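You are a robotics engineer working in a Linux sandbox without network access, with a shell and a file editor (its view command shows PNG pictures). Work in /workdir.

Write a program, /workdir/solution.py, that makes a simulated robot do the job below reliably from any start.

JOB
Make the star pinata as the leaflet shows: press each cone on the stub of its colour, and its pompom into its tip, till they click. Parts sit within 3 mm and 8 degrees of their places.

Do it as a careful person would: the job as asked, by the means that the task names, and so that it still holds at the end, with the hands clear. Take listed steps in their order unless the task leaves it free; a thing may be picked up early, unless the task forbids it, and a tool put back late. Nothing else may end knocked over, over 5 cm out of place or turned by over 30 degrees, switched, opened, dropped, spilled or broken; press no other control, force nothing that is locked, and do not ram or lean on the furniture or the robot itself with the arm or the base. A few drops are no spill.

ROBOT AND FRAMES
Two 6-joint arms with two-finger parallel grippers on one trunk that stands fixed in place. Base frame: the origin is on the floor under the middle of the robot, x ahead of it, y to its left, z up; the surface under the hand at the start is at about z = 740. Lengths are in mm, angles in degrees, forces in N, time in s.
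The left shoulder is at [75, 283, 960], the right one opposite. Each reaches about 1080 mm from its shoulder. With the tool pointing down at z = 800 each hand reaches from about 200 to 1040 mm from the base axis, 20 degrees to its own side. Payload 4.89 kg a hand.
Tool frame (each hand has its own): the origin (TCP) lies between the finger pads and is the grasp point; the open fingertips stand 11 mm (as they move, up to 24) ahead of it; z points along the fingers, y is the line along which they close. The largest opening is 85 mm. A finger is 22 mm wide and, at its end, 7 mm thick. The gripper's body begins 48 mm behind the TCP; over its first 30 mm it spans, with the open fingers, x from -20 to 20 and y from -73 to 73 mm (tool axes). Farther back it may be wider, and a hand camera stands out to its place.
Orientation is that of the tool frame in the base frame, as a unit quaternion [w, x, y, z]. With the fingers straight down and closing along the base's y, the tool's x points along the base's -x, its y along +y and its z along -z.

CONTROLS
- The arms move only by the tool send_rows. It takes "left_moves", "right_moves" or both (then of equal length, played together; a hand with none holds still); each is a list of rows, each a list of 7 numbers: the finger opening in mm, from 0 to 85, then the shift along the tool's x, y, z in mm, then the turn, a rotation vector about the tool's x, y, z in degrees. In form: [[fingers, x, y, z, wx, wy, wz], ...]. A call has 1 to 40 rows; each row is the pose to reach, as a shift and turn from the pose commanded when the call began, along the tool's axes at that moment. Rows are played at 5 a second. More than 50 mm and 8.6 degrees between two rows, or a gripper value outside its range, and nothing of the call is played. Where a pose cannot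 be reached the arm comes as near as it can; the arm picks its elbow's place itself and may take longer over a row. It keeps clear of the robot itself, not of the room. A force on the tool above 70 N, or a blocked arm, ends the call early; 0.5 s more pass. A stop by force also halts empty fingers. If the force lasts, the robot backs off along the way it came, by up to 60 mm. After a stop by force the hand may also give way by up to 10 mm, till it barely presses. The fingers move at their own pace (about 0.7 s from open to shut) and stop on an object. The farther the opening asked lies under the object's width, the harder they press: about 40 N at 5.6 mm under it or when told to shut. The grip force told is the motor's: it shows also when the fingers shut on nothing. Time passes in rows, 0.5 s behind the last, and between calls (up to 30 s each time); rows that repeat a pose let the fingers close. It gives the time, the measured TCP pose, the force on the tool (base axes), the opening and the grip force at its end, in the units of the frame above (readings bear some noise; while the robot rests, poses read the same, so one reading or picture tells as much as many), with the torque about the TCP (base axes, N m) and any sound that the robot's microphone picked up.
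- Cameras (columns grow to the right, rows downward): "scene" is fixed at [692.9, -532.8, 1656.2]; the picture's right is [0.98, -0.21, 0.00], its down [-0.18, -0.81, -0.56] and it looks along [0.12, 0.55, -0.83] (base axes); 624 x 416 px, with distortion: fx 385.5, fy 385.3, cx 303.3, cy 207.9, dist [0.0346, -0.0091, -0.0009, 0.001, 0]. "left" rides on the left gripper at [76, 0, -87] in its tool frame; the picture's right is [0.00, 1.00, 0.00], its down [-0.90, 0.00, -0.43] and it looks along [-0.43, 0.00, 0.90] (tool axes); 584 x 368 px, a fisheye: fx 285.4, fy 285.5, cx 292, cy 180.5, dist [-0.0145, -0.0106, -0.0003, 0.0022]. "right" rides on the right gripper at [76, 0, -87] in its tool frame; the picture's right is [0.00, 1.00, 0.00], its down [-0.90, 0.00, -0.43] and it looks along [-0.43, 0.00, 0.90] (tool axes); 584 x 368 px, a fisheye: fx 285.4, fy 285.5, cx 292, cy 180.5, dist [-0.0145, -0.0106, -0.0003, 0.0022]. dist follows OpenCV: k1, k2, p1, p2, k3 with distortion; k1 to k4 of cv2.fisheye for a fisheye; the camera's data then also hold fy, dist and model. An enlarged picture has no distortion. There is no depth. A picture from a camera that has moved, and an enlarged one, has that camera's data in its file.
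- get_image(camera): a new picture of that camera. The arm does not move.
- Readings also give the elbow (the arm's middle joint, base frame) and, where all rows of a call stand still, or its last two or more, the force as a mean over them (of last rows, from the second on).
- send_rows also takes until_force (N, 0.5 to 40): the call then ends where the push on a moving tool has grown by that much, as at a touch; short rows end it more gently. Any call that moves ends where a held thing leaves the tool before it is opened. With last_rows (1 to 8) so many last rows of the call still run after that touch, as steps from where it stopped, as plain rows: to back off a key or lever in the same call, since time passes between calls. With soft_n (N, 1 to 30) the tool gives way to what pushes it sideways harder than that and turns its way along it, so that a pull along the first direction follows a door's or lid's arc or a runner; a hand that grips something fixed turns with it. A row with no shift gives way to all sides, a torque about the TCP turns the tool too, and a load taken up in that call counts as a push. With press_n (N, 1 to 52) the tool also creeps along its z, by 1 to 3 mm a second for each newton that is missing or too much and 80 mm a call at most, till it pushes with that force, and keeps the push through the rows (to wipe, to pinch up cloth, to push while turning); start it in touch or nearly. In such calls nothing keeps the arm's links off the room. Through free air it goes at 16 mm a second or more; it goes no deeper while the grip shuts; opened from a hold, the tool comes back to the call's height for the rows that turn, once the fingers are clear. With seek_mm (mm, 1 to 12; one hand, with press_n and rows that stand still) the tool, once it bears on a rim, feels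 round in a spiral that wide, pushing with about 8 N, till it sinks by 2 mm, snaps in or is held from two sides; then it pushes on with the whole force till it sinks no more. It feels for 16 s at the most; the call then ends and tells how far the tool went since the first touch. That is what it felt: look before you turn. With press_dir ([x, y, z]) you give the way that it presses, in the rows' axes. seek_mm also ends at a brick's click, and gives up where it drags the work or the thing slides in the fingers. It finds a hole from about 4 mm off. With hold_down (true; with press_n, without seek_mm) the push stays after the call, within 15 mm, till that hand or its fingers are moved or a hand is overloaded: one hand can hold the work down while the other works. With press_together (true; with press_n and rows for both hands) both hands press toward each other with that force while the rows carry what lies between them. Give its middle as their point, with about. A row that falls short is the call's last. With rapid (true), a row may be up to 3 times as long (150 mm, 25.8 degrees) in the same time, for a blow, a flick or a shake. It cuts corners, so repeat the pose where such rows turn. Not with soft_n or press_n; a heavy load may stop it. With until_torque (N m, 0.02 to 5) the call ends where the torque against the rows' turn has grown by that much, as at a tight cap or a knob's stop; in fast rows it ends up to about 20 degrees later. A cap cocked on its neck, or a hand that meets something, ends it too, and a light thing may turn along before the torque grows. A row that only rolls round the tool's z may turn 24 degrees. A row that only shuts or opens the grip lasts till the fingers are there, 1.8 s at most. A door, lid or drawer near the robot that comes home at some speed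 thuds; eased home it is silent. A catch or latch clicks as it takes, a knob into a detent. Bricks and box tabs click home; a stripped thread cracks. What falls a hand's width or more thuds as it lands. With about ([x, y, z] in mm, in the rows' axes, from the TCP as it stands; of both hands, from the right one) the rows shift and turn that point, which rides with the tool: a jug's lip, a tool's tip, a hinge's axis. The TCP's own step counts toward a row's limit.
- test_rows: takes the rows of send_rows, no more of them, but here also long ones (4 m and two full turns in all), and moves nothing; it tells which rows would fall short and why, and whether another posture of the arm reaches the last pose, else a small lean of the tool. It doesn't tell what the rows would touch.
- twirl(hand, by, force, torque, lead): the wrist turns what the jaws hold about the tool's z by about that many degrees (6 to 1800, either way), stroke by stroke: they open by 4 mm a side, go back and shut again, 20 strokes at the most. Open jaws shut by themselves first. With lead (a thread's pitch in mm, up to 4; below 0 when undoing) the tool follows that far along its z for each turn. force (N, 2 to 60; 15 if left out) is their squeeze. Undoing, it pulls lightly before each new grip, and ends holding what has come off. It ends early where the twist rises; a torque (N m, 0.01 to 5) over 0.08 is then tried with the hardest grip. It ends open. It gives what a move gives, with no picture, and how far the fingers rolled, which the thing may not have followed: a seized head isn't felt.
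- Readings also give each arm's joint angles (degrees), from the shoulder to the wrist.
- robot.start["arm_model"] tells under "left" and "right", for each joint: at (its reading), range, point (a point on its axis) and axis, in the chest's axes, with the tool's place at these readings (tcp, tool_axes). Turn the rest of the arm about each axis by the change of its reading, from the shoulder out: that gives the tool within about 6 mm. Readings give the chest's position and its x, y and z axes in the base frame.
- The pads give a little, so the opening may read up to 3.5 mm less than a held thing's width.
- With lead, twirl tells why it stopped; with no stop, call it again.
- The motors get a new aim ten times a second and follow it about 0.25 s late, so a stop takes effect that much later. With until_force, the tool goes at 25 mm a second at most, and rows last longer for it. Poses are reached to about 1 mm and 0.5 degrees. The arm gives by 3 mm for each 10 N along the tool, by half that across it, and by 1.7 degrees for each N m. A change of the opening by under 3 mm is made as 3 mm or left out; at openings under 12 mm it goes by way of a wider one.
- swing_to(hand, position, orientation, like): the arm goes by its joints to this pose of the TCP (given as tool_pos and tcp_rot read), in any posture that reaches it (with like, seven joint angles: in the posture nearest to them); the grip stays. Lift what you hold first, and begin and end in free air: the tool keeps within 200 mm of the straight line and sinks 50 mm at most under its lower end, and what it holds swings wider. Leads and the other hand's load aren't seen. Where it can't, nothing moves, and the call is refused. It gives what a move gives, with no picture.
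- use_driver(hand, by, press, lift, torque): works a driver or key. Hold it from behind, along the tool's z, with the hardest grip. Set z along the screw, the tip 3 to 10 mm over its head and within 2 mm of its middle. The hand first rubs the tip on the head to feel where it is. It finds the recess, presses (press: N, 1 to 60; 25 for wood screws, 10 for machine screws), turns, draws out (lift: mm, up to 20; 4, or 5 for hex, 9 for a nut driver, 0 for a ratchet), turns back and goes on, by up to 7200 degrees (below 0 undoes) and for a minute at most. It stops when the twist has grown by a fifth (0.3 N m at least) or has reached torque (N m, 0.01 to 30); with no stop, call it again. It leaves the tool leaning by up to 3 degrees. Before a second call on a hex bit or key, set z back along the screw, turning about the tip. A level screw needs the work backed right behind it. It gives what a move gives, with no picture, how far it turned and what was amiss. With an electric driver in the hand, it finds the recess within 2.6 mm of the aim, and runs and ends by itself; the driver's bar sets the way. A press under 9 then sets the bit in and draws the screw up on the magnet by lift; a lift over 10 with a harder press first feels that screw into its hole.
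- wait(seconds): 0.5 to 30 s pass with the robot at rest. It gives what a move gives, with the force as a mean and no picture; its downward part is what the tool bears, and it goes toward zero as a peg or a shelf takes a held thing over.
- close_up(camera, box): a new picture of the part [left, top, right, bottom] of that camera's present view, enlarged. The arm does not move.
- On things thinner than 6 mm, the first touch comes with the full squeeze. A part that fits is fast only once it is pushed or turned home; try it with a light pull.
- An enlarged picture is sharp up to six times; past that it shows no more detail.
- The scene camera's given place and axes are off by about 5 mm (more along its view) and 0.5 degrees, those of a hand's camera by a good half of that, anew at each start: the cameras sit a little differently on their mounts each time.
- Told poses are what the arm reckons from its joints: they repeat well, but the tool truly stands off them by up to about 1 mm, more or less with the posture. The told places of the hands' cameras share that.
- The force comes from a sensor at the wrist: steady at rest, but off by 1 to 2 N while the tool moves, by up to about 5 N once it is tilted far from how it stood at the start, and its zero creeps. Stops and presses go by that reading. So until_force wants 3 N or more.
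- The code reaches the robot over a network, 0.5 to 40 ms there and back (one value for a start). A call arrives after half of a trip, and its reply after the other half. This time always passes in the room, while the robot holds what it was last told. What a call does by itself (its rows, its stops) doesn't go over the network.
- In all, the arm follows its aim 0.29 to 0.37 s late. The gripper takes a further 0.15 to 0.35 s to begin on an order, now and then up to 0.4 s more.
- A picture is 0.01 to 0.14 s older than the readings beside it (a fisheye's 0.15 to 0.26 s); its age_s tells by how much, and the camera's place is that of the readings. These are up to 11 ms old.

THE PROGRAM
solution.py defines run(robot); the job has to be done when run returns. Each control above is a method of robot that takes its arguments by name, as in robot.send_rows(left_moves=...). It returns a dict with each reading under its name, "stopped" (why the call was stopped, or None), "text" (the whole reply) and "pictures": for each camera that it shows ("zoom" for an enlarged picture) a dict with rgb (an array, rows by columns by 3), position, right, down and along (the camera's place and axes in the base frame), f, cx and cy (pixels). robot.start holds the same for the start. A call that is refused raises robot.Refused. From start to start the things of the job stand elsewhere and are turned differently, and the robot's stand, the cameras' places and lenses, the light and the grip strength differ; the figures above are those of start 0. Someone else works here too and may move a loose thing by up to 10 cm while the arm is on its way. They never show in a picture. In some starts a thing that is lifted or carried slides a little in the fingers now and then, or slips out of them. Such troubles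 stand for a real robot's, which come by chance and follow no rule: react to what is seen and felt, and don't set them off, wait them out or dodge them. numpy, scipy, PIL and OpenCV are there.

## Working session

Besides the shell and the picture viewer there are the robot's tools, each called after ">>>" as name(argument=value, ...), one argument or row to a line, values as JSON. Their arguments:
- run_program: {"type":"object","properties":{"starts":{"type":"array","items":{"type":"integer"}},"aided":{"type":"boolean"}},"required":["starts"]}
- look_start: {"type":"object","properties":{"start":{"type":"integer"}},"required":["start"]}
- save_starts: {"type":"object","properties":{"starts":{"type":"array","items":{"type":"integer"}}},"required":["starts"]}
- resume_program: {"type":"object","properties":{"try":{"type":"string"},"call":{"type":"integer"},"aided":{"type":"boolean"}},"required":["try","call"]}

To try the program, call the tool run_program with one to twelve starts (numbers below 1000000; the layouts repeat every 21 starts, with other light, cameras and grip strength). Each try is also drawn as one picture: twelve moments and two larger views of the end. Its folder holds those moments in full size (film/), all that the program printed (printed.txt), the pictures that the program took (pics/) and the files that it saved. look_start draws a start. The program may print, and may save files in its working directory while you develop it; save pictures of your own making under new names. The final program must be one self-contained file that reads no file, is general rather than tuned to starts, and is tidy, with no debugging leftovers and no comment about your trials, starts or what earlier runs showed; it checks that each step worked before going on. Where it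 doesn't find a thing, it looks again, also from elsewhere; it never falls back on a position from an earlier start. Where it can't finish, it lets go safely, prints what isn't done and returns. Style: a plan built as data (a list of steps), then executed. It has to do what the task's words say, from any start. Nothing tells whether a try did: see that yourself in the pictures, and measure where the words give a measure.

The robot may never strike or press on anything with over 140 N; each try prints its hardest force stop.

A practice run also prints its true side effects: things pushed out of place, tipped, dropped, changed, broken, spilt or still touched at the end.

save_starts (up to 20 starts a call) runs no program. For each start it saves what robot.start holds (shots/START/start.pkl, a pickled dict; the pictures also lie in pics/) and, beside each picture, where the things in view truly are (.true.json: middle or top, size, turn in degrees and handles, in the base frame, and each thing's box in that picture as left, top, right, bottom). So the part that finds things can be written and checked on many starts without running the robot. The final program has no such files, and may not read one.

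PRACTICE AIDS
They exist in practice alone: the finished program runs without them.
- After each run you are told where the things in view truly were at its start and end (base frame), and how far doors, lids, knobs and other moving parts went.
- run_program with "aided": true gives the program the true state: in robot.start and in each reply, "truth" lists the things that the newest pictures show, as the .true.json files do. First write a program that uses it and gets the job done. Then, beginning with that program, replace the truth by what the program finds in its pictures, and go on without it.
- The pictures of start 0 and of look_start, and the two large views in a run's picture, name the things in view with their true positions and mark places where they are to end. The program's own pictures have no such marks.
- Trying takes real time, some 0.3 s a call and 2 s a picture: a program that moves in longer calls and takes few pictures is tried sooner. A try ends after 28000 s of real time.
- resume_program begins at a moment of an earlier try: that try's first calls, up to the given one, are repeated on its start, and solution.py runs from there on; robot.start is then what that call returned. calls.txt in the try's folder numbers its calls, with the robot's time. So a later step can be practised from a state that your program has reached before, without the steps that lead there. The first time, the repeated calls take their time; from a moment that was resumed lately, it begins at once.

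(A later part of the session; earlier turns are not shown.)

```bash
cd /workdir && cat src/30_view.py
```

```text
# ------------------------------------------------------------------ pictures

def camera_pose(picture):
    axes = np.array([picture["right"], picture["down"], picture["along"]], float).T
    return Pose(np.array(picture["position"], float), Rotation.from_matrix(axes).as_matrix())


class View:
    """An enlarged picture with its camera and a colour label for each pixel."""

    def __init__(self, picture, side, mount_error):
        self.side, self.told = side, camera_pose(picture)
        self.f, self.centre = float(picture["f"]), np.array([picture["cx"], picture["cy"]], float)
        self.correct(mount_error)
        self.rgb = np.asarray(picture["rgb"], np.float32) / 255
        self.hidden = np.zeros(self.rgb.shape[:2], np.uint8)
        hue, saturation, value = cv2.split(cv2.cvtColor(cv2.GaussianBlur(self.rgb, (0, 0), 0.8), cv2.COLOR_RGB2HSV))
        masks = {colour: (np.abs(wrap(hue - h)) < width) & (saturation > least) & (value > 0.1)
                 for colour, (h, width, least) in COLOURS.items()}
        masks["yellow"] |= (np.abs(hue - 32) < 6) & (saturation > 0.74) & (value > 0.1) & (value < 0.65)  # in the shade
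        masks["wood"] = (np.abs(hue - 27) < 16) & (saturation > 0.2) & (value > 0.15) & ~masks["orange"] & ~masks["yellow"]
        masks["white"] = (saturation < 0.2) & (value > 0.8 * np.median(value))
        self.mask = {name: mask.astype(np.uint8) for name, mask in masks.items()}
        drab = ~np.any(list(masks.values()), 0) | (value < 0.18) | masks["wood"] & (value < 0.5 * np.median(value))
        self.drab = cv2.dilate(cv2.erode(drab.astype(np.uint8), np.ones((5, 5))), np.ones((9, 9)))  # what may be a hand

    def correct(self, error):
        self.camera = self.told.times(Pose(np.array(error[:3], float), spin(error[3:])))

    def project(self, points):
        v = (points - self.camera.p) @ self.camera.R
        return v[..., :2] / np.maximum(v[..., 2:], 5.0) * self.f + self.centre

    def rays(self, pixels):
        pixels = np.asarray(pixels, float)
        v = np.concatenate([(pixels - self.centre) / self.f, np.ones(pixels.shape[:-1] + (1,))], -1)
        return v @ self.camera.R.T / np.linalg.norm(v, axis=-1, keepdims=True)

    def on_level(self, pixels, z):
        rays = self.rays(pixels)
        return self.camera.p + rays * (z - self.camera.p[2]) / np.minimum(rays[..., 2:], -1e-3)

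    def scale(self, point):
        """Pixels to the mm at a point."""
        return self.f / max((point - self.camera.p) @ self.camera.z, 5.0)

    def sample(self, image, pixels, outside=0.0):
        grid = np.asarray(pixels, np.float32)
        flat = grid.reshape(-1, grid.shape[-2], 2)
        blocks = [cv2.remap(image, flat[i:i + 30000], None, cv2.INTER_LINEAR, borderValue=[outside] * 3)
                  for i in range(0, len(flat), 30000)]
        return np.concatenate(blocks).reshape(grid.shape[:-1] + image.shape[2:])

    def sees(self, points):
        pixels = np.atleast_2d(self.project(points))
        return self.sample(self.hidden, pixels, 1) == 0

    def paint(self, points, canvas=None):
        """The filled outline of a convex body."""
        canvas = np.zeros_like(self.hidden) if canvas is None else canvas
        pixels = np.clip(self.project(points), -20000, 20000).astype(np.float32)
        cv2.fillConvexPoly(canvas, np.round(cv2.convexHull(pixels) * 4).astype(np.int32), 1, shift=2)
        return canvas

    def without(self, bodies):
        """The same view with these convex bodies marked as hiding what lies behind them."""
        view = copy.copy(self)
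        view.hidden = self.hidden.copy()
        for points in bodies:
            if ((points - self.camera.p) @ self.camera.z).min() > 10:
                self.paint(points, view.hidden)
        return view

    def hide(self, pose, boxes):
        """Marks what a hand covers: the drab pixels within its boxes."""
        corners = [pose.apply(list(itertools.product(*zip(np.subtract(lo, 2), np.add(hi, 2))))) for lo, hi, _ in boxes]
        self.hidden |= self.without(corners).hidden & self.drab

    def facing(self, ring, least):
        """The sides of a ring that face the camera, as indices of their two ends."""
        outward, sight = ring - ring.mean(0), self.camera.p - ring
        first = np.flatnonzero((outward * sight).sum(1) > least * norm(outward[0]) * norm(sight[0]))
        return first, (first + 1) % len(ring)

    def edges(self, pieces, index, reach):
        """Finds the picture's edges across the outline of one piece.

        Gives for each edge two of the piece's points with the share between them, the
        outline's normal, and the edge's pixel. A piece without a colour takes any edge.
        """
        points, colour, seam = pieces[index]
        pixels = self.project(points)
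        if seam:
            hull, follow = self.facing(points[:len(points) // 2], 0.3)
            inner = pixels[hull + len(points) // 2]
        else:
            hull = cv2.convexHull(pixels.astype(np.float32), returnPoints=False)[:, 0]
            follow, inner = np.roll(hull, -1), pixels.mean(0)
        if len(hull) < 3 or np.ptp(pixels, axis=0).max() > 4000:
            return None
        run = pixels[follow] - pixels[hull]
        length = np.maximum(np.linalg.norm(run, axis=1), 1e-6)
        start = np.r_[0, np.cumsum(length)]
        along = np.arange(0, start[-1], np.clip(start[-1] / 150, 2.5, 8.0))
        k = np.searchsorted(start, along, "right") - 1
        share = (along - start[k]) / length[k]
        spot = pixels[hull[k]] + run[k] * share[:, None]
        normal = np.c_[run[k, 1], -run[k, 0]] / length[k, None]
        normal *= np.sign(((pixels[hull] - inner)[k] * normal).sum(1))[:, None]

        cover = self.hidden.copy()
        for other in pieces[:index] + pieces[index + 1:]:
            if other.colour and colour in (other.colour, None) and not (seam or other.seam):
                self.paint(other.points, cover)
        free = self.sample(cover, spot + 1.5 * normal, 1) == 0
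        reach = max(2.0, round(reach * self.scale(points.mean(0))))
        shade = round(3 * self.scale(points.mean(0)))  # a shaded rim may lose its colour this far in
        offset = np.arange(-reach - 4 - shade, reach + 4.1, 0.5)
        line = spot[:, None] + normal[:, None] * offset[None, :, None]
        profile = self.sample(self.rgb, line)
        slope = np.linalg.norm(profile[:, 4:] - profile[:, :-4], axis=2) ** 2
        slope = np.pad(slope, ((0, 0), (2, 2)))
        if colour is None:
            score = np.sqrt(slope) / (profile.mean((1, 2))[:, None] + 0.05) / 0.12
            nearness = 1 - 0.5 * (offset / reach) ** 2
        else:
            inside = self.sample(self.mask[colour].astype(np.float32), line, 0.5)
            last = np.maximum.accumulate(np.where(inside > 0.9, np.arange(len(offset)), -len(offset)), 1)
            tint = np.take_along_axis(profile, np.maximum(last, 0)[..., None], 1)
            alike = np.linalg.norm(profile - tint, axis=2) < np.minimum(0.1, 0.35 * np.linalg.norm(tint, axis=2))
            inside[alike & (np.arange(len(offset)) - last < 2 * shade)] = 1
            inside[self.sample(self.hidden, line) > 0] = 0.5
            score = cv2.filter2D(inside, -1, np.r_[np.ones(7), 0, -np.ones(7)][None] / 7)
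            nearness = 1 - 0.15 * np.abs(offset) / reach
        best = np.argmax((score * nearness)[:, 8 + 2 * shade:-8], 1) + 8 + 2 * shade
        good = free & (score[np.arange(len(best)), best] > 0.75)
        window = best[:, None] + np.arange(-5, 6)
        weight = np.take_along_axis(slope, window, 1)
        weight = np.maximum(weight - 0.3 * weight.max(1, keepdims=True), 0) + 1e-12
        edge = spot + normal * ((weight * offset[window]).sum(1) / weight.sum(1))[:, None]
        if not good.any():
            return None
        return hull[k][good], follow[k][good], share[good], normal[good], edge[good]


def fit_outlines(views, bodies, place, spread, reaches):
    """Moves bodies till their outlines lie on the pictures' edges.

    bodies are lists of pieces; place(x) gives their poses (and may correct the cameras).
    The result x is held near zero with the given spread; the reaches (mm) narrow the search in turn.
    """
    spread = np.asarray(spread, float)
    x = np.zeros(len(spread))
    for reach in reaches:
        poses, found = place(x), []
        pieces = [piece._replace(points=pose.apply(piece.points)) for pose, body in zip(poses, bodies) for piece in body]
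        for b, body in enumerate(bodies):
            for view in views:
                rows = []
                for i, (points, _, _) in enumerate(body, sum(map(len, bodies[:b]))):
                    hit = view.edges(pieces, i, reach)
                    if hit:
                        first, second, share, normal, edge = hit
                        rows.append(np.c_[points[first] + (points[second] - points[first]) * share[:, None],
                                          normal, edge])
                if rows:
                    rows = np.vstack(rows)
                    found.append((b, view, rows, view.scale(poses[b].apply(rows[:, :3].mean(0)))))

        def residuals(x):
            poses = place(x)
            gaps = [((view.project(poses[b].apply(rows[:, :3])) - rows[:, 5:]) * rows[:, 3:5]).sum(1) / scale
                    for b, view, rows, scale in found]
            gap = np.concatenate(gaps + [np.zeros(0)]) / max(0.25, reach / 4)
            return np.r_[0.5 * np.sign(gap) * np.sqrt(np.log1p(gap ** 2)), x / spread]

        x = least_squares(residuals, x, x_scale=spread, max_nfev=8).x
    return x


def nudged(pose, x):
    """The pose shifted by x[:3] and leant by x[3:5] about its own x and y."""
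    return Pose(pose.p + x[:3], pose.R @ spin([x[3], x[4], 0]))


def slid(pot, x):
    """The pot shifted on the table by x[:2] and turned by x[2]."""
    return Pose(pot.p + [x[0], x[1], 0], spin([0, 0, x[2]]) @ pot.R)


def likeness(views, pieces, pose):
    """How well a body's colour fills its outline, but for its band, and ends there: 0 to 1, or None if unseen."""
    points, colour, scores = pose.apply(pieces[0].points), pieces[0].colour, []
    rings = [pose.apply(piece.points[:len(piece.points) // 2]) for piece in pieces if piece.seam]
    for view in views:
        if ((points - view.camera.p) @ view.camera.z).min() < 30:
            continue
        hull = cv2.convexHull(view.project(points).astype(np.float32))[:, 0]
        rim = math.ceil(5 * view.scale(points[0]))
        low = np.maximum(np.floor(hull.min(0)).astype(int) - rim, 0)
        high = np.minimum(np.ceil(hull.max(0)).astype(int) + rim + 1, view.hidden.shape[::-1])
        if (high <= low).any():
            continue
        window = np.s_[low[1]:high[1], low[0]:high[0]]
        corners = np.round((hull - low) * 4).astype(np.int32)
        shape = cv2.fillConvexPoly(np.zeros_like(view.hidden[window]), corners, 1, shift=2)
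        around = cv2.polylines(shape.copy(), [corners], True, 1, 2 * rim, shift=2) > shape
        band = np.zeros_like(shape)
        if rings:
            first, second = view.facing(rings[0], 0.0)
            lower, upper = np.round((view.project(np.array(rings)) - low) * 4).astype(np.int32)
            cv2.fillPoly(band, list(np.stack([lower[first], lower[second], upper[second], upper[first]], 1)), 1, shift=2)
        shown, tinted = view.hidden[window] == 0, view.mask[colour][window] > 0
        inside = shown & (shape > 0)
        if inside.sum() > 0.3 * cv2.contourArea(hull):
            scores.append((inside & (tinted ^ (band > 0))).sum() / (inside.sum() + (around & shown & tinted).sum()))
    return float(np.mean(scores)) if scores else None
```

```bash
cd /workdir && cat src/40_find.py
```

```text
# ------------------------------------------------------------------ finding things

WORK_AREA = ((520.0, -760.0), (1120.0, 760.0))  # what the arms can reach of the table's level


def blobs(view, colour, level, least, most):
    """Middles, on the given level, of the colour's patches that measure least to most mm2."""
    _, _, stats, middles = cv2.connectedComponentsWithStats(view.mask[colour] * (view.hidden == 0).astype(np.uint8))
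    for area, pixel in zip(stats[1:, cv2.CC_STAT_AREA], middles[1:]):
        point = view.on_level(pixel, level)
        inside = (point[:2] > WORK_AREA[0]).all() and (point[:2] < WORK_AREA[1]).all()
        if inside and least < area / view.scale(point) ** 2 < most:
            yield pixel


def find_pot(views, fitted):
    """The pot's pose, from the colours of its stubs or cones; None if it isn't in the views."""
    height, out = TABLE + POT_HEIGHT, {colour: 100.0 if ("cone", colour) in fitted else 66.0 for colour in COLOURS}
    yaws = np.radians(np.arange(0, 360, 5.0))
    offsets = np.array(list(itertools.product(np.arange(-24, 25, 4.0), repeat=2)))
    best, best_score = None, 0.5
    for view in views:
        for pixel in blobs(view, TOP, height + out[TOP], 600, 9000):
            middles = np.c_[view.on_level(pixel, height + out[TOP])[:2] + offsets, np.full(len(offsets), height)]
            score, count = 0.0, 1.0
            for colour in COLOURS:
                for x, y, z in stub_pose(colour, out[colour]).apply(revolve([(0, 9.0)], 4)):
                    turned = np.c_[x * np.cos(yaws) - y * np.sin(yaws), x * np.sin(yaws) + y * np.cos(yaws), z + 0 * yaws]
                    for other in views:
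                        pixels = other.project(middles[:, None] + turned)
                        shown = other.sample(other.hidden, pixels, 1) == 0
                        score, count = score + shown * other.sample(other.mask[colour], pixels), count + shown
            score = score / np.maximum(count, 20)
            if score.max() > best_score:
                i, j = np.unravel_index(np.argmax(score), score.shape)
                best, best_score = pot_pose(*middles[i, :2], math.degrees(yaws[j])), score.max()
    if best is None:
        return None
    return slid(best, fit_outlines(views, [pot_pieces(fitted)], lambda x: [slid(best, x)], [8, 8, 8], (9, 5, 2.5, 1.2)))


def pot_likeness(view, pot, fitted):
    """How well a view shows the pot's nearer stubs or cones at this pose: 0 to 1."""
    scores = []
    for colour in COLOURS:
        seat = pot.times(stub_pose(colour, SEAT["cone"]))
        if seat.z @ unit(view.camera.p - pot.p) > 0.1:
            body, *seams = part_pieces("cone", colour) if ("cone", colour) in fitted else [Piece(STUB, colour)]
            scores.append(likeness([view], [Piece(np.vstack([body.points, STUB]), colour)] + seams, seat))
    scores = sorted(score for score in scores if score is not None)
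    return float(np.mean(scores[len(scores) // 2:])) if scores else 0.0


def fit_cameras(views, pot):
    """The pot's pose and each hand camera's mounting error, from views of the bare pot."""
    def errors(x):
        return {"left": x[3:9], "right": x[9:]}

    def place(x):
        for view in views:
            view.correct(errors(x)[view.side])
        return [slid(pot, x)]

    x = fit_outlines(views, [pot_pieces([])], place, [10, 10, 10] + [4, 4, 4, 0.4, 0.4, 0.4] * 2, (8, 4, 2, 1, 1))
    return place(x)[0], errors(x)


def guesses(view, kind, colour):
    """Poses that a part may have if it makes one of the view's patches of its colour."""
    if kind == "pompom":
        for pixel in blobs(view, colour, TABLE + BALL_FLAT, 200, 1500):
            for lift in (0.0, BOARDS[kind][1]):
                yield Pose(view.on_level(pixel, TABLE + BALL_FLAT + lift), np.eye(3))
        return
    for pixel in blobs(view, colour, TABLE + 25, 500, 6000):
        yield Pose(view.on_level(pixel, TABLE + 45) - 38 * UP, np.eye(3))
        for azimuth in range(0, 360, 15):
            yield Pose(view.on_level(pixel, TABLE + 21), frame(heading(azimuth, -7))).backed(48)


def rough_pieces(kind, colour):
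    """What can be found of a part before its axis is known."""
    return part_pieces(kind if kind == "cone" else "ball", colour)


def refit(views, kind, colour, pose, reaches):
    """The pose near the given one at which a cone or a pompom's ball fits the pictures best."""
    rise = 6.0 if len(views) > 1 else 3.0 if kind == "cone" else 1.0
    lean = 1e-3 if kind == "pompom" else 1.5 if angle(pose.z, UP) < 8 else 10.0
    x = fit_outlines(views, [rough_pieces(kind, colour)], lambda x: [nudged(pose, x)], [6, 6, rise, lean, lean], reaches)
    return nudged(pose, x)


def find_part(views, kind, colour, prior=None):
    """The pose of a loose part and how like it the pictures are there (a pompom's axis stays open)."""
    def rated(poses):
        scores = [likeness(views, rough_pieces(kind, colour), pose) or 0.0 for pose in poses]
        return [(scores[i], poses[i]) for i in np.argsort(scores)[::-1] if scores[i] > 0.2]

    poses = [pose for view in views for pose in guesses(view, kind, colour)]
    tries = [pose for _, pose in rated(poses)[:3]] + [pose for _, pose in rated([prior] if prior else [])]
    fits = rated([refit(views, kind, colour, pose, (9, 5, 2.5, 1.5)) for pose in tries])
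    return fits[0] if fits else (0.0, None)


def fringe_lines(view, centre, colour):
    """Normals, line directions and weights of the slits and tiers seen on a pompom's ball."""
    scale = view.scale(centre)
    grey = cv2.GaussianBlur(np.log(view.rgb.max(2) + 0.03), (0, 0), max(0.6, 0.1 * scale))
    gx, gy = cv2.Scharr(grey, -1, 1, 0), cv2.Scharr(grey, -1, 0, 1)
    tensor = cv2.GaussianBlur(np.dstack([gx * gx - gy * gy, 2 * gx * gy, gx * gx + gy * gy]), (0, 0), max(0.8, 0.3 * scale))
    normals = DIRECTIONS[DIRECTIONS @ unit(view.camera.p - centre) > 0.42]
    points = centre + normals * (BALL + FRINGE) / 2
    shown = view.sees(points) & (view.sample(cv2.erode(view.mask[colour], np.ones((5, 5))), view.project(points)) > 0)
    if shown.sum() < 30:
        return np.zeros((0, 7))
    normals, pixels = normals[shown], view.project(points[shown])
    a, b, power = view.sample(tensor, pixels).T + 1e-9
    turn = 0.5 * np.arctan2(b, a)
    lines = np.cross(np.cross(view.rays(pixels), view.rays(pixels + np.c_[-np.sin(turn), np.cos(turn)])), normals)
    weight = (a * a + b * b) / power ** 2 * np.minimum(np.sqrt(power / np.median(power)), 2)
    return np.c_[normals, lines / np.linalg.norm(lines, axis=1, keepdims=True), weight]


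def fringe_score(axes, lines):
    """How well the fringe runs along the meridians and parallels about each axis (at most 1)."""
    u, v = axes @ lines[:, 3:6].T, axes @ np.cross(lines[:, :3], lines[:, 3:6]).T
    return (2 * ((u * u - v * v) / (u * u + v * v + 1e-3)) ** 2 - 1) @ lines[:, 6] / (lines[:, 6].sum() + 1e-9)


def peg_score(view, centre, colour, axes):
    """Evidence in one view for a peg that points against each of the axes."""
    spine = centre - axes[:, None] * np.linspace(BALL_FLAT + 1.5, PEG_END - 2.5, 9)[None, :, None]
    sight = spine - view.camera.p
    sight /= np.linalg.norm(sight, axis=2, keepdims=True)
    across = np.cross(sight, axes[:, None])
    breadth = np.linalg.norm(across, axis=2)
    across /= breadth[..., None] + 1e-9
    depth = ((spine - centre) * sight).sum(2)
    clear = np.linalg.norm(spine - centre - depth[..., None] * sight, axis=2) > FRINGE + 0.5
    shown = (clear | (depth < 0)) & (view.sample(view.hidden, view.project(spine), 1) == 0)
    grey = np.log(view.rgb + 0.04)
    steps = []
    for side in (across, -across):
        inner, middle, outer, beyond = (view.sample(grey, view.project(spine + side * (PEG_RADIUS + out)))
                                        for out in (-1.6, -0.55, 0.55, 1.6))
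        steps.append(np.linalg.norm(middle - outer, axis=2)
                     - 0.35 * np.linalg.norm(outer - beyond, axis=2) - 0.1 * np.linalg.norm(inner - middle, axis=2))
    first, second = np.clip(np.array(steps) / 0.2, 0, 1)
    tinted = view.sample(view.mask[colour], view.project(spine))
    evidence = np.where(clear, (0.3 * (first + second) + np.minimum(first, second) - 0.5) * breadth, 0.5) - 1.2 * tinted
    return (evidence * shown).mean(1)


def find_axis(views, centre, colour, plausible):
    """A pompom's axis from its fringe and its peg; plausible(axes) rates axes beforehand."""
    lines = np.vstack([fringe_lines(view, centre, colour) for view in views])
    coarse = DIRECTIONS[::2]
    rating = fringe_score(coarse, lines[::2]) + plausible(coarse)
    grid = np.array(list(itertools.product(np.arange(-14, 14.1, 1.4), repeat=2)))
    options = []
    for _ in range(3):
        seed = coarse[np.argmax(rating)]
        rating[coarse @ seed > 0.93] = -np.inf
        axes = np.c_[np.tan(np.radians(grid)), np.ones(len(grid))] @ frame(seed).T
        axes /= np.linalg.norm(axes, axis=1, keepdims=True)
        score = fringe_score(axes, lines) + plausible(axes) + sum(peg_score(view, centre, colour, axes) for view in views)
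        options.append((score.max(), axes[np.argmax(score)]))
    return max(options, key=lambda option: option[0])[1]


def resting_axes(centre):
    """Rates a resting pompom's axes: the peg can't reach into the table; mostly it lies on it or stands."""
    def plausible(axes):
        tip = centre[2] - PEG_END * axes[:, 2]
        return 0.15 * (np.abs(tip - TABLE - 2) < 3) - 2.0 * (tip < TABLE - 3) - 0.3 * (tip > centre[2] + 14)
    return plausible


def resting_pompom(views, colour, centre, ground):
    """The pose of a loose pompom whose ball has been found above the given level."""
    sight = unit(sum(unit(view.camera.p - centre) for view in views))
    grounded = abs(centre[2] - BALL_FLAT - ground) < 8
    centre = centre + grounded * sight * (ground + BALL_FLAT - centre[2]) / sight[2]
    pose = Pose(centre, frame(find_axis(views, centre, colour, resting_axes(centre))))
    spread = [2, 2, 0.2 if grounded else 2, 4, 4]
    pose = nudged(pose, fit_outlines(views, [part_pieces("pompom", colour)], lambda x: [nudged(pose, x)], spread, (2, 1.5, 1)))
    return Pose(pose.p, np.eye(3)) if angle(pose.z, UP) < 12 else pose


def after_slip(views, part, pose, tool):
    """Rough poses that a held part may have: it may have slid or turned between the fingers."""
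    kind, colour = part
    if kind == "pompom":
        centre = refit(views, kind, colour, pose, (8, 4, 2)).p
        axis = find_axis(views, centre, colour, lambda axes: 0.5 * (axes @ pose.z - 1) - 2.0 * (axes @ pose.z < 0.3))
        return [Pose(centre, spin(swing(pose.z, axis)) @ pose.R)]
    pads, options = tool.p + 12 * tool.z, []
    for turn, x, z in itertools.product(range(-32, 33, 8), (-7, 0, 7), (-7, 0, 7)):
        R = spin(tool.R[:, 1] * turn)
        slipped = Pose(pads + R @ (pose.p - pads) + tool.R @ [x, 0, z], R @ pose.R)
        score = likeness(views, part_pieces(*part), slipped) or 0.0
        options.append((score - abs(turn) / 600 - math.hypot(x, z) / 300, slipped))
    return [pose, max(options, key=lambda option: option[0])[1]]


def fit_joint(views, part, pose, pot, fitted):
    """The poses of a part and of the pot that is to take it, from a picture by one hand or by each."""
    eyes = [view.camera for view in views]

    def place(x):
        for view, eye in zip(views[1:], eyes[1:]):
            view.camera = eye.shifted(x[11:])  # the two arms don't quite agree on where things are
        return [nudged(pose, x), Pose(pot.p + x[5:8], spin(x[8:11]) @ pot.R)]

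    spread = [4, 4, 4, 6, 6] + [4, 4, 1, 1, 1, 3] + [0.7] * 3
    reaches = (7, 4, 2, 1.2) if part[0] == "cone" else (4, 2, 1.5, 1)
    return place(fit_outlines(views, [part_pieces(*part), pot_pieces(fitted)], place, spread, reaches))


def find_held(views, part, pose, tool, pot, fitted):
    """The poses of a part that is held before its joint and of the pot; None unless both hands' pictures show them."""
    kind, colour = part
    taker = stub_pose(colour, SEAT["cone"]).apply(TAKER[kind])
    best, best_score = None, 0.5
    for rough in after_slip([view.without([pot.apply(taker)]) for view in views], part, pose, tool):
        copies = [copy.copy(view) for view in views]
        poses = fit_joint(copies, part, rough, pot, fitted)
        scores = [likeness([view], part_pieces(*part), poses[0]) or 0.0 for view in copies]
        if kind == "pompom":  # from the side a finger hides the ball, but the peg has to show
            scores[1] = copies[1].sees(poses[0].apply(PEG[:40])).mean()
        beyond = [view.without([poses[0].apply(OUTLINE[kind])]) for view in copies]
        met = max(likeness([view], [Piece(taker, colour)], poses[1]) or 0.0 for view in beyond)
        if met > 0.74 and min(scores) > 0.45 and np.mean(scores) > best_score:
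            best, best_score = poses, np.mean(scores)
    return best


def top_view(view, low, high, level, step):
    """The pixels of a level grid (rows along x, columns along y) and which of them are in sight."""
    x, y = np.meshgrid(np.arange(low[0], high[0], step), np.arange(low[1], high[1], step), indexing="ij")
    pixels = view.project(np.dstack([x, y, np.full_like(x, level)]))
    return pixels, view.sample(view.hidden, pixels, 1) == 0


def board_corners(kind, pose, layers=(0.0,)):
    """Corners of a board, whose pose lies in the middle of its top."""
    side, thickness = BOARDS[kind]
    return pose.apply([(x * side / 2, y * side / 2, -depth * thickness) for x in (-1, 1) for y in (-1, 1) for depth in layers])


def find_board(views, kind, near):
    """A board's pose about a place: it is a little yellower than the table and has sharp edges."""
    (side, thickness), step = BOARDS[kind], 2.0
    low, level = near[:2] - 290, TABLE + thickness
    tint, sharp, count = 0.0, 0.0, 1e-3
    for view in views:
        pixels, shown = top_view(view, low, low + 580, level, step)
        wood = shown & (view.sample(cv2.erode(view.mask["wood"], np.ones((3, 3))), pixels) > 0)
        if wood.sum() < 2000:
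            continue
        red, green, blue = cv2.split(cv2.GaussianBlur(view.sample(view.rgb, pixels), (0, 0), 0.7))
        yellow = (green - blue) / np.maximum(red - blue, 0.02)
        grey = np.log(green + 0.03)
        detail = grey - cv2.GaussianBlur(grey, (0, 0), 1.5)
        slopes = np.dstack([cv2.Sobel(detail, -1, 0, 1), cv2.Sobel(detail, -1, 1, 0)])
        tint = tint + wood * np.clip((yellow - np.median(yellow[wood])) / 0.1, -0.6, 1.2)
        sharp = sharp + wood[..., None] * slopes / 0.12
        count = count + wood
    if np.ndim(count) == 0:
        return None
    tint, sharp = tint / count, sharp / count[..., None]
    x, y = np.meshgrid(*[np.arange(-90, 91) * step] * 2, indexing="ij")
    best, best_score = None, 0.15
    for yaw in np.arange(0, 90, 1.5):
        ahead, left = heading(yaw)[:2], heading(yaw + 90)[:2]
        u, v = np.abs(x * ahead[0] + y * ahead[1]), np.abs(x * left[0] + y * left[1])
        out = np.maximum(u, v) - side / 2
        band = np.clip(-out / step, -1, 1) * (np.abs(out) < 20)
        score = cv2.filter2D(tint, -1, band / (band > 0).sum(), borderType=cv2.BORDER_CONSTANT)
        for normal, part in ((ahead, u >= v), (left, u < v)):
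            line = np.clip(1 - np.abs(out) / step, 0, 1) * part
            score += cv2.filter2D(np.minimum(np.abs(sharp @ normal), 1), -1, 0.35 * line / line.sum(),
                                  borderType=cv2.BORDER_CONSTANT)
        if score.max() > best_score:
            middle = low + step * np.array(np.unravel_index(np.argmax(score), score.shape))
            best, best_score = Pose(np.r_[middle, level], spin([0, 0, yaw])), score.max()
    return best


def largest_patch(views, name, low, high, closing):
    """The convex outline (x, y) of the largest patch of a colour on the table's level."""
    step, found = 4.0, False
    for view in views:
        pixels, shown = top_view(view, low, high, TABLE, step)
        patch = (shown & (view.sample(view.mask[name], pixels) > 0)).astype(np.uint8)
        found = found | (cv2.morphologyEx(patch, cv2.MORPH_OPEN, np.ones((closing, closing))) > 0)
    count, labels, stats, _ = cv2.connectedComponentsWithStats(found.astype(np.uint8))
    if count < 2 or stats[1:, cv2.CC_STAT_AREA].max() < 400:
        return None
    cells = np.argwhere(labels == 1 + np.argmax(stats[1:, cv2.CC_STAT_AREA]))
    return cv2.convexHull((cells * step + low).astype(np.float32))


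def find_table(views):
    return largest_patch(views, "wood", np.array([400.0, -1000.0]), (1200.0, 1000.0), 6)


def find_leaflet(views):
    """The leaning leaflet as a box (pose, half sizes), from its lower edge on the table."""
    outline = largest_patch(views, "white", np.array([850.0, -600.0]), (1300.0, 700.0), 3)
    if outline is None:
        return None
    corners = cv2.approxPolyDP(outline, 10, True)[:, 0].astype(float)
    sides = [(a, b) for a, b in zip(corners, np.roll(corners, -1, 0))
             if abs((b - a)[1]) > abs((b - a)[0]) and min(a[0], b[0]) < corners[:, 0].min() + 30]
    if not sides:
        return None
    first, second = sorted(max(sides, key=lambda side: norm(side[1] - side[0])), key=lambda corner: corner[0])
    width, height, lean = LEAFLET
    along = np.r_[unit(second - first), 0.0]
    upward = heading(azimuth_of(along) - math.copysign(90, along[1]), 90 - lean)
    middle = np.r_[first, TABLE] + along * width / 2 + upward * height / 2
    return Pose(middle, frame(upward, along)), np.array([width / 2 + 15, 12.0, height / 2 + 10])
```

```bash
cd /workdir && cat src/50_plan.py
```

```text
# ------------------------------------------------------------------ planning

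class World:
    """What is known of the things on the table. A part is named (kind, colour)."""

    def __init__(self):
        self.pot, self.fitted, self.loose = None, [], {}
        self.boards, self.leaflet, self.table = {}, None, None
        self.failed = []  # tool poses of grasps that were blocked or came up empty

    def seat(self, part):
        """The pose of a part that is home."""
        return self.pot.times(stub_pose(part[1], SEAT[part[0]]))

    def joint(self, part):
        """Where a part first meets what takes it."""
        seat = self.seat(part)
        return seat.p + seat.z * (OVERLAP["cone"] if part[0] == "cone" else -BALL_FLAT)

    def ground(self, point):
        """The level of what lies under a point."""
        return max([TABLE] + [pose.p[2] for kind, pose in self.boards.items()
                              if np.abs(pose.inverse().apply(point)[:2]).max() < BOARDS[kind][0] / 2])

    def inland(self, point):
        """How far a point lies inside the table's edge."""
        return cv2.pointPolygonTest(self.table, (float(point[0]), float(point[1])), True)

    def solids(self, skip=(), hands=(), floor=TABLE):
        solids = Solids(floor)
        if self.pot and "pot" not in skip:
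            solids.add_pot(self.pot, [part for part in self.fitted if part not in skip])
        for part, pose in self.loose.items():
            if part not in skip:
                solids.add_part(part[0], pose)
        for kind, pose in self.boards.items():
            side, thickness = BOARDS[kind]
            solids.boxes.append((pose.backed(thickness / 2), np.array([side, side, thickness]) / 2))
        if self.leaflet:
            solids.boxes.append(self.leaflet)
        for hand in hands:
            solids.balls += hand.bulk(hand.pose)
        return solids

    def covers(self):
        """Convex bodies that stand in the way of a look for loose parts."""
        bodies = [piece.points * 1.06 for piece in pot_pieces(self.fitted)]
        bodies += [sphere(100) * (POT_RADIUS + 5), revolve([(-POT_HEIGHT, POT_RADIUS + 2), (-50.0, 25.0)])]
        bodies = [self.pot.apply(points) for points in bodies]
        if self.leaflet:
            pose, half = self.leaflet
            bodies.append(pose.apply(list(itertools.product(*zip(-half, half)))))
        return bodies


def within_reach(arm, pose):
    """The pose, drawn towards the arm's base as far as it takes to reach it."""
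    inward = unit((arm.base - pose.p) * [1, 1, 0])
    return next((pose.shifted(inward * by) for by in range(0, 301, 20) if arm.reaches(pose.shifted(inward * by))), None)


def rest_pose(hand):
    return Pose(np.array([500.0, 400.0 * hand.arm.side, 1100.0]), frame(-UP, heading(180)))


def room_at(hand, solids, poses, gap, least=0.0, slack=0.0):
    """The least clearance of hand and arm at the poses, or the first one under least; -inf out of reach."""
    room = math.inf
    for pose in poses:
        room = min(room, solids.clearance(hand.balls(pose, gap)) if hand.arm.reaches(pose, slack) else -math.inf)
        if room < least:
            break
    return room


def find_route(hand, goal, opening, solids):
    """Poses to pass on a clear way to the goal, the goal included; None if there is none."""
    start, gaps = hand.pose, {round(hand.gap), round(opening)}

    def room(pose, gap):
        return solids.clearance(hand.balls(pose, gap, hand.load)) if hand.arm.reaches(pose, 4.0) else -math.inf

    ends, known = {gap: [(pose.p, room(pose, gap)) for pose in (start, goal)] for gap in gaps}, {}

    def needed(pose, gap):
        """Near its ends a way may be as tight as they are."""
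        return min(15, *(max(min(tight - 1.5, 0.6 * tight), -30) + 0.12 * norm(pose.p - p) for p, tight in ends[gap]))

    def clear(a, b):
        if (id(a), id(b)) not in known:
            at, count = hand.arm.path(a, b, 20.0, 8.0)
            poses = map(at, np.linspace(0, 1, count + 1)[1:])
            known[id(a), id(b)] = all(room(pose, gap) > needed(pose, gap) for pose in poses for gap in gaps)
        return known[id(a), id(b)]

    def raised(pose, height):
        return pose if pose.p[2] > height - 20 else within_reach(hand.arm, Pose(np.r_[pose.p[:2], height], pose.R))

    def rows(route):
        return sum(5 + hand.arm.path(a, b, 42.0, 7.5)[1] for a, b in zip([start] + route, route))

    def way_out(pose):
        ways = [-pose.z, UP] + [heading(azimuth, 25) for azimuth in range(0, 360, 45)]
        return pose.shifted(70 * max(ways, key=lambda way: sum(min(room(pose.shifted(by * way), gap), by) / by
                                                               for by in (10, 30, 70) for gap in gaps)))

    if clear(start, goal):
        return [goal]
    routes, rest = [], rest_pose(hand)
    leave, arrive = way_out(start), way_out(goal)
    for height in (900, 960, 1020, 1080, 1140):
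        up, down = raised(start, height), raised(goal, height)
        routes += [[up], [down], [up, down], [leave, down], [up, arrive], [up, rest, down],
                   [leave, raised(leave, height), down], [leave, raised(leave, height), raised(arrive, height), arrive],
                   hand.way_back + [down], hand.way_back + [raised(arrive, height), arrive]]
    routes = [[pose for pose, before in zip(route, [start] + route) if pose is not before and pose is not goal] + [goal]
              for route in routes + [[leave], [arrive], [leave, arrive], hand.way_back + [arrive]] if all(route)]
    if hand.load:  # what is carried stays over the table
        routes = [route for route in routes if min(pose.p[0] for pose in route) > min(start.p[0], goal.p[0]) - 50]
    return next((route for route in sorted(routes, key=rows) if all(map(clear, [start] + route, route))), None)


def viewpoints(hand, target, wishes, solids, rolls=(0, 45, -45, 90, -90, 135, -135)):
    """Tool poses, best first, for a look at the target; wishes are (cost, direction, distance)."""
    now, toward = hand.pose, unit((hand.arm.base - target) * [1, 1, 0]) - 0.5 * UP
    options = []
    for cost, direction, distance in wishes:
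        hindrance = max(0.0, 16 - solids.distance(target + np.outer(np.arange(40, distance, 10), direction)).min()) / 8
        for roll in rolls:
            pose = hand.aim(target, direction, distance, spin(direction * roll) @ toward)
            if hand.arm.reaches(pose):
                effort = abs(hand.arm.roll(pose) - hand.arm.roll(now)) + angle(pose.z, now.z) + norm(pose.p - now.p) / 6
                options.append((cost + hindrance + effort / 250, pose))
    ranked = (pose for _, pose in sorted(options, key=lambda option: option[0]))
    return (pose for pose in ranked if room_at(hand, solids, [pose], hand.gap) > 20)


def load_pose(tool, pose):
    """A part's pose in the tool frame, with its free roll set so that its x faces the hand."""
    held = tool.inverse().times(pose)
    return Pose(held.p, frame(held.z, -UP - [0.01, 0, 0]))


def pinched_width(kind, load):
    """The width at which the pads meet a part that has this pose in the tool frame."""
    if kind == "pompom":
        return 2 * BALL
    pad = np.array(list(itertools.product(np.linspace(-11, 11, 23), [load.p[1]], fingertip(40) - np.arange(38))))
    x, y, s = load.inverse().apply(pad).T
    return 2 * math.sqrt(max(0.0, (np.interp(s, *zip(*CONE), left=0.0, right=0.0) ** 2 - x * x - y * y).max()))


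def usual_sight(part, hand):
    """The direction from which the other hand best sees this one set a part on."""
    azimuth, rise = (225, 25) if part[1] == TOP else (SERVING + 90, 38)
    return heading(hand.arm.side * azimuth, rise)


def lack_of_depth(first, second):
    """The cost of two lines of sight that are too alike to tell a place in depth."""
    return max(0, abs(angle(first, second) - 90) - 35) / 25


def setting_pose(world, part, load, hand, width, least, near=None):
    """(cost, tool pose with the load at its seat) that leaves the least room and lets both cameras see; or None.

    With near, an earlier choice, small corrections stay small.
    """
    kind, seat, joint = part[0], world.seat(part), world.joint(part)
    if pinched_width(kind, load) > 2 * cone_radius(15 + 1.5 * least):
        return None  # fingers on a cone's collar slide under the push; on its taper they wedge
    solids, usual = world.solids(), usual_sight(part, hand)
    sight = joint + seat.z * (80 if kind == "cone" else 20) + np.outer(np.arange(8, 140, 4.0), usual)
    options, best = [], None
    turns = np.arange(-180, 180, 10) + (azimuth_of(seat.R.T @ near.times(load).R[:, 0]) if near else 0)
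    for turn in turns:
        tool = Pose(seat.p, seat.R @ spin([0, 0, turn])).times(load.inverse())
        if tool.z[2] < -0.05 and hand.arm.reaches(tool, 3.0 - least):
            joints, own = hand.arm.joints(tool), tool.times(hand.mount).p - joint
            cost = angle(tool.z, -UP) / 120 + abs(joints[5]) / 400 + abs(joints[4] - 90) / 150 + hand.arm.strain(tool) / 2
            cost += lack_of_depth(own, usual) + (kind == "pompom") * max(0, 55 - angle(own, seat.z)) / 25
            options.append((cost + (norm(spin_of(near.R.T @ tool.R)) / 25 if near else 0), tool))
    for cost, tool in sorted(options, key=lambda option: option[0]):
        if best and cost > best[0]:
            break
        outside = tool.shifted(seat.z * (OVERLAP[kind] + STANDOFF))
        room = room_at(hand, solids, [tool, outside, tool.backed(25), tool.backed(50)], width + RELEASE, least, 5.0)
        if room > least and solids.clearance(placed(hand_balls(width), tool)) > least - 0.5:
            skin = outside.apply(hand_balls(width)[::3, :3])
            cost += max(0, 6 - room) / 10 + max(0, 8 - np.linalg.norm(skin[:, None] - sight, axis=2).min()) / 6
            best = (cost, tool) if not best or cost < best[0] else best
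    return best


Grasp = namedtuple("Grasp", "cost tool opening width direct")


def grasp_options(kind, pose):
    """Ways to pinch a part across its axis: (cost, tool pose, opening, width at the pads, the way's name)."""
    axis, down = pose.z, frame(pose.z, -UP)[:, 0]
    upright = angle(axis, UP) < 25
    rolls = range(-180, 180, 15) if upright else (0, 10, -10, 20, -20, 32, -32, 45, -45)
    # A spot is (place on the axis, its way ahead of the tool's origin, its way off the pads' middle, cost).
    if kind == "cone":
        leans, easiest = ((28, 36, 45, 60), 36) if upright else ((50, 60, 68, 76, 85, 95, 105, 120), 76)
        spots = ((38, 12, 0, 0.0), (38, 17, 0, 0.3), (52, 17, 0, 0.7), (52, 20, 0, 1.2), (14, 14, 0, 0.2))
        twists, margins = (180,) if upright else (0, 180), ((7.0, 0.0), (4.0, 0.5))
    else:
        leans, easiest = ((0, 14, 28), 28) if upright else ((40, 53, 66, 80, 95, 110), 66)
        spots = ((0, 15.5, 0, 0.0), (0, 18.5, 0, 0.3), (0, 20, 0, 0.8), (0, 19, 4.5, 1.4), (0, 19, -4.5, 1.4), (0, 22, 0, 2.8))
        twists = (180, 0) if upright else (180, 168, -168, 155, -155, 135, -135, 110, -110, 90, -90, 60, -60, 25, -25, 0)
        margins = ((5.0, 0.0), (3.0, 0.5))
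    for lean, roll in itertools.product(leans, rolls):
        side, c, s = spin(axis * roll) @ down, math.cos(math.radians(lean)), math.sin(math.radians(lean))
        plain = frame(side * s - axis * c, axis * s + side * c)
        tilt = angle(plain[:, 2], -UP)
        for twist in twists if tilt < 60 else ():
            axes = plain @ spin([0, 0, twist])
            cost = abs(lean - easiest) / 60 + tilt / 100 + min(abs(wrap(twist - twists[0])) / 50, 0.6)
            cost += 0 if upright else abs(roll) / 50
            if kind == "cone":  # seen along its axis, a cone mirrors the table and loses its colour
                cost += max(0, 38 - angle(axes @ EYE, axis)) / 25
            for (place, ahead, off, spot_cost), (margin, tight_cost) in itertools.product(spots, margins):
                width = 2 * (cone_radius(place - 11) if kind == "cone" else BALL)
                tool = Pose(pose.p + axis * place - axes @ [off, 0, ahead], axes)
                yield cost + spot_cost + tight_cost, tool, width + 2 * margin, width, (lean, twist, place, ahead, off)


def choose_grasp(world, part, pose, hand, to_set=False, steady=False):
    """The best clear grasp; if the part is to be set on, a grasp is direct that allows it."""
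    solids, itself = world.solids(skip=[part], hands=[hand.rig.other(hand)]), Solids(-math.inf)
    itself.add_part(part[0], pose)
    now, turns, settings, options, best = hand.pose, {}, {}, [], None
    for cost, tool, *rest in grasp_options(part[0], pose):
        if id(tool.R) not in turns:
            turns[id(tool.R)] = angle(tool.z, now.z) + abs(hand.arm.roll(tool) - hand.arm.roll(now))
        cost += sum(1.5 for other in world.failed if norm(other.p - tool.p) < 12 and abs(other.R[:, 1] @ tool.R[:, 1]) > 0.9)
        options.append((cost + turns[id(tool.R)] / (60 if steady else 900), tool, *rest))
    for cost, tool, opening, width, way in sorted(options, key=lambda option: option[0]):
        if best and cost > best.cost:
            break
        fingers = placed(hand_balls(opening), tool)
        if solids.clearance(fingers[fingers[:, 3] == 0]) < 1.5 or itself.clearance(fingers) < 1.5:
            continue
        poses = [tool.backed(by) for by in (0, 12, 30, APPROACH)]
        room = min(room_at(hand, solids, poses, opening), room_at(hand, solids, [tool, tool.shifted(LIFT * UP)], width - 2),
                   itself.clearance(placed(hand_balls(width), tool)) + 4)
        if room < 1.5:
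            continue
        cost += 0.3 * max(0, 4 - room) + 0.1 * max(0, 7 - room_at(hand, solids, poses[:1], opening))
        cost += 0 if steady else hand.arm.strain(tool) / 2
        if to_set and way not in settings and (not best or cost < best.cost):
            settings[way] = setting_pose(world, part, load_pose(tool, pose), hand, width - 2, 3.0)
        cost += 0 if not to_set else settings[way][0] if settings.get(way) else 3.0
        if not best or cost < best.cost:
            best = Grasp(cost, tool, opening, width, bool(settings.get(way)))
    return best


def landing_poses(world, hand, worker):
    """Tool poses, best first, that lay the held part on a free spot in the worker's easy reach."""
    (kind, _), load = hand.load
    around, solids = world.solids(floor=-math.inf), world.solids(hands=[hand.rig.other(hand)])
    spots = np.array(list(itertools.product(np.arange(640, 960, 20.0), np.arange(-600, 601, 20.0), [TABLE + 15])))
    free = around.distance(spots) - (60 if kind == "cone" else 28)
    far = np.linalg.norm((spots - worker.arm.base)[:, :2], axis=1)
    off = worker.arm.side * (spots[:, 1] - world.pot.p[1])
    inland = np.array([world.inland(spot) for spot in spots])
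    costs = (np.maximum(0, 40 - free) / 20 + np.maximum(0, far - 780) / 50 + np.maximum(0, 230 - off) / 40
             + np.maximum(0, 120 - inland) / 30 + np.linalg.norm(spots - hand.pose.p, axis=1) / 500)
    rests = [(-11.0, 46.0), (90.0, 0.0)] if kind == "cone" else [(24.0, 0.0), (0.0, 0.0), (-20.0, 0.0), (60.0, 0.0)]
    options = []
    for index in [i for i in np.argsort(costs) if free[i] > 12 and inland[i] > 70][:6]:
        home = azimuth_of(worker.arm.base - spots[index]) + (0 if kind == "cone" else 180)
        for (order, (rise, middle)), azimuth, roll in itertools.product(enumerate(rests), range(-180, 180, 30), range(-90, 91, 15)):
            axis = heading(home + azimuth, rise)
            pose = Pose(spots[index] - axis * middle, frame(axis, UP + 1e-2 * heading(home + azimuth + 180)) @ spin([0, 0, roll]))
            lowest = placed(part_balls(kind), pose)
            tool = pose.shifted(UP * (TABLE + 1.0 - (lowest[:, 2] - lowest[:, 3]).min())).times(load.inverse())
            if angle(tool.z, -UP) < 55:
                options.append((costs[index] + 0.6 * order + angle(tool.z, -UP) / 60 + max(0, abs(azimuth) - 60) / 90, tool))
    ranked = (tool for _, tool in sorted(options, key=lambda option: option[0]))
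    return (tool for tool in ranked
            if room_at(hand, solids, [tool, tool.backed(APPROACH), tool.shifted(LIFT * UP)], hand.gap + RELEASE) > 1.5)


def choose_station(world, kind, hands):
    """Where the pot serves best: in both hands' reach and away from the parts of this kind."""
    pot = world.pot.p
    others, leaflet = world.solids(skip=["pot"], floor=-math.inf), Solids(-math.inf)
    leaflet.boxes = [world.leaflet] if world.leaflet else []
    waiting = np.array([pose.p + pose.z * 40 * (kind == "cone") for part, pose in world.loose.items() if part[0] == kind] or [pot + 999])

    def room(points):
        return np.minimum(others.distance(points - UP * (POT_HEIGHT - 5)) - POT_RADIUS, others.distance(points) - 90)

    spots = np.array(list(itertools.product(np.arange(660, 860, 10.0), np.arange(-200, 201, 10.0), [pot[2]])))
    apart = np.linalg.norm((spots[:, None] - waiting)[..., :2], axis=2).min(1)
    costs = (np.maximum(0, 250 - apart) + 1.2 * np.abs(spots[:, 0] - 750) + 0.15 * np.linalg.norm(spots - pot, axis=1)
             + 2 * np.maximum(0, 35 - room(spots)) + 3 * np.maximum(0, 220 - leaflet.distance(spots + 60 * UP)))
    for spot in spots[np.argsort(costs)]:
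        above = Pose(np.r_[spot[:2], pot[2] + 215], frame(-UP, heading(180)))
        way = room(np.linspace(pot, spot, 12))
        if (way[-1] > 10 and way.min() > min(6, way[0] - 1) and world.inland(spot) > POT_RADIUS + 25
                and all(hand.arm.reaches(above) for hand in hands)):
            return spot
    return None


def pot_grip(world, azimuth):
    """(tool pose, width, way down) for a hold on the top stub or its cone; the camera faces the azimuth."""
    capped = ("cone", TOP) in world.fitted
    height, width, way = (SEAT["cone"] + 27, 2 * cone_radius(27), 70.0) if capped else (FLANGE[1][0] + 1.5, 2 * PLUG[0][1], 40.0)
    return Pose(world.pot.p + UP * (height + fingertip(width)), frame(-UP, heading(azimuth))), width, way


def pot_path(pot, place, turn, tool):
    """Tool poses that slide the held pot to a place and turn it by so many degrees."""
    count = max(2, math.ceil(max(norm(place - pot.p) / 18, abs(turn) / 7.5)))
    grip = pot.inverse().times(tool)
    return [slid(pot, np.r_[(place - pot.p)[:2], turn] * t).times(grip) for t in eased(count)]


def follows(arm, poses):
    """Whether the arm reaches all poses without its last joint passing its stop."""
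    return all(map(arm.reaches, poses)) and np.abs(np.diff([arm.roll(pose) for pose in poses])).max(initial=0) < 60


def backing_pose(world, part, helper, worker):
    """The tool pose at which the shut fingers touch the end of the spike opposite the part's; or None."""
    colour = RING[(RING.index(part[1]) + 3) % 6]
    length = max([PLUG[-1][0]] + [SEAT[kind] + OUTER_END[kind] for kind in SEAT if (kind, colour) in world.fitted])
    end, solids = world.pot.times(stub_pose(colour, length + fingertip(0))), world.solids(hands=[worker])
    poses = [helper.arm.rolled(end.p, -end.z, roll) for roll in range(-150, 151, 15)]
    poses.sort(key=lambda pose: abs(helper.arm.roll(pose) - helper.arm.roll(helper.pose)))
    return next((pose for pose in poses if helper.arm.reaches(pose.backed(-GIVE * max(PUSHES)))
                 and room_at(helper, solids, [pose.backed(by) for by in (12, CLEAR)], 0) > 9), None)


def watching_wishes(world, hand, used):
    """From where the other hand best sees this one's load at its joint: from the side, and not as it did before."""
    part = hand.load[0]
    axis, own, usual = world.seat(part).z, hand.pose.times(hand.mount).p - world.joint(part), usual_sight(part, hand)
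    ways = [heading(azimuth_of(usual) + aside, rise) for aside in range(0, 360, 15) for rise in (14, 26, 38, 50, 62)]
    return [(angle(way, usual) / 60 + lack_of_depth(own, way) + 2 * sum(angle(way, other) < 20 for other in used)
             + (distance - 260) / 200, way, distance) for way in ways if abs(way @ axis) < 0.5 for distance in (260, 310)]


def finding_wishes(kind, pose, arm):
    """From where a loose part is best seen: from well above, and a cone from its side."""
    home, nearest = azimuth_of(arm.base - pose.p), 250 if kind == "cone" else 200
    return [(abs(aside) / 150 + abs(rise - 58) / 60 + farther / 150 + (kind == "cone") * abs(heading(home + aside, rise) @ pose.z),
             heading(home + aside, rise), nearest + farther)
            for aside in range(-90, 91, 30) for rise in (58, 75) for farther in (0, 70, 150)]
```

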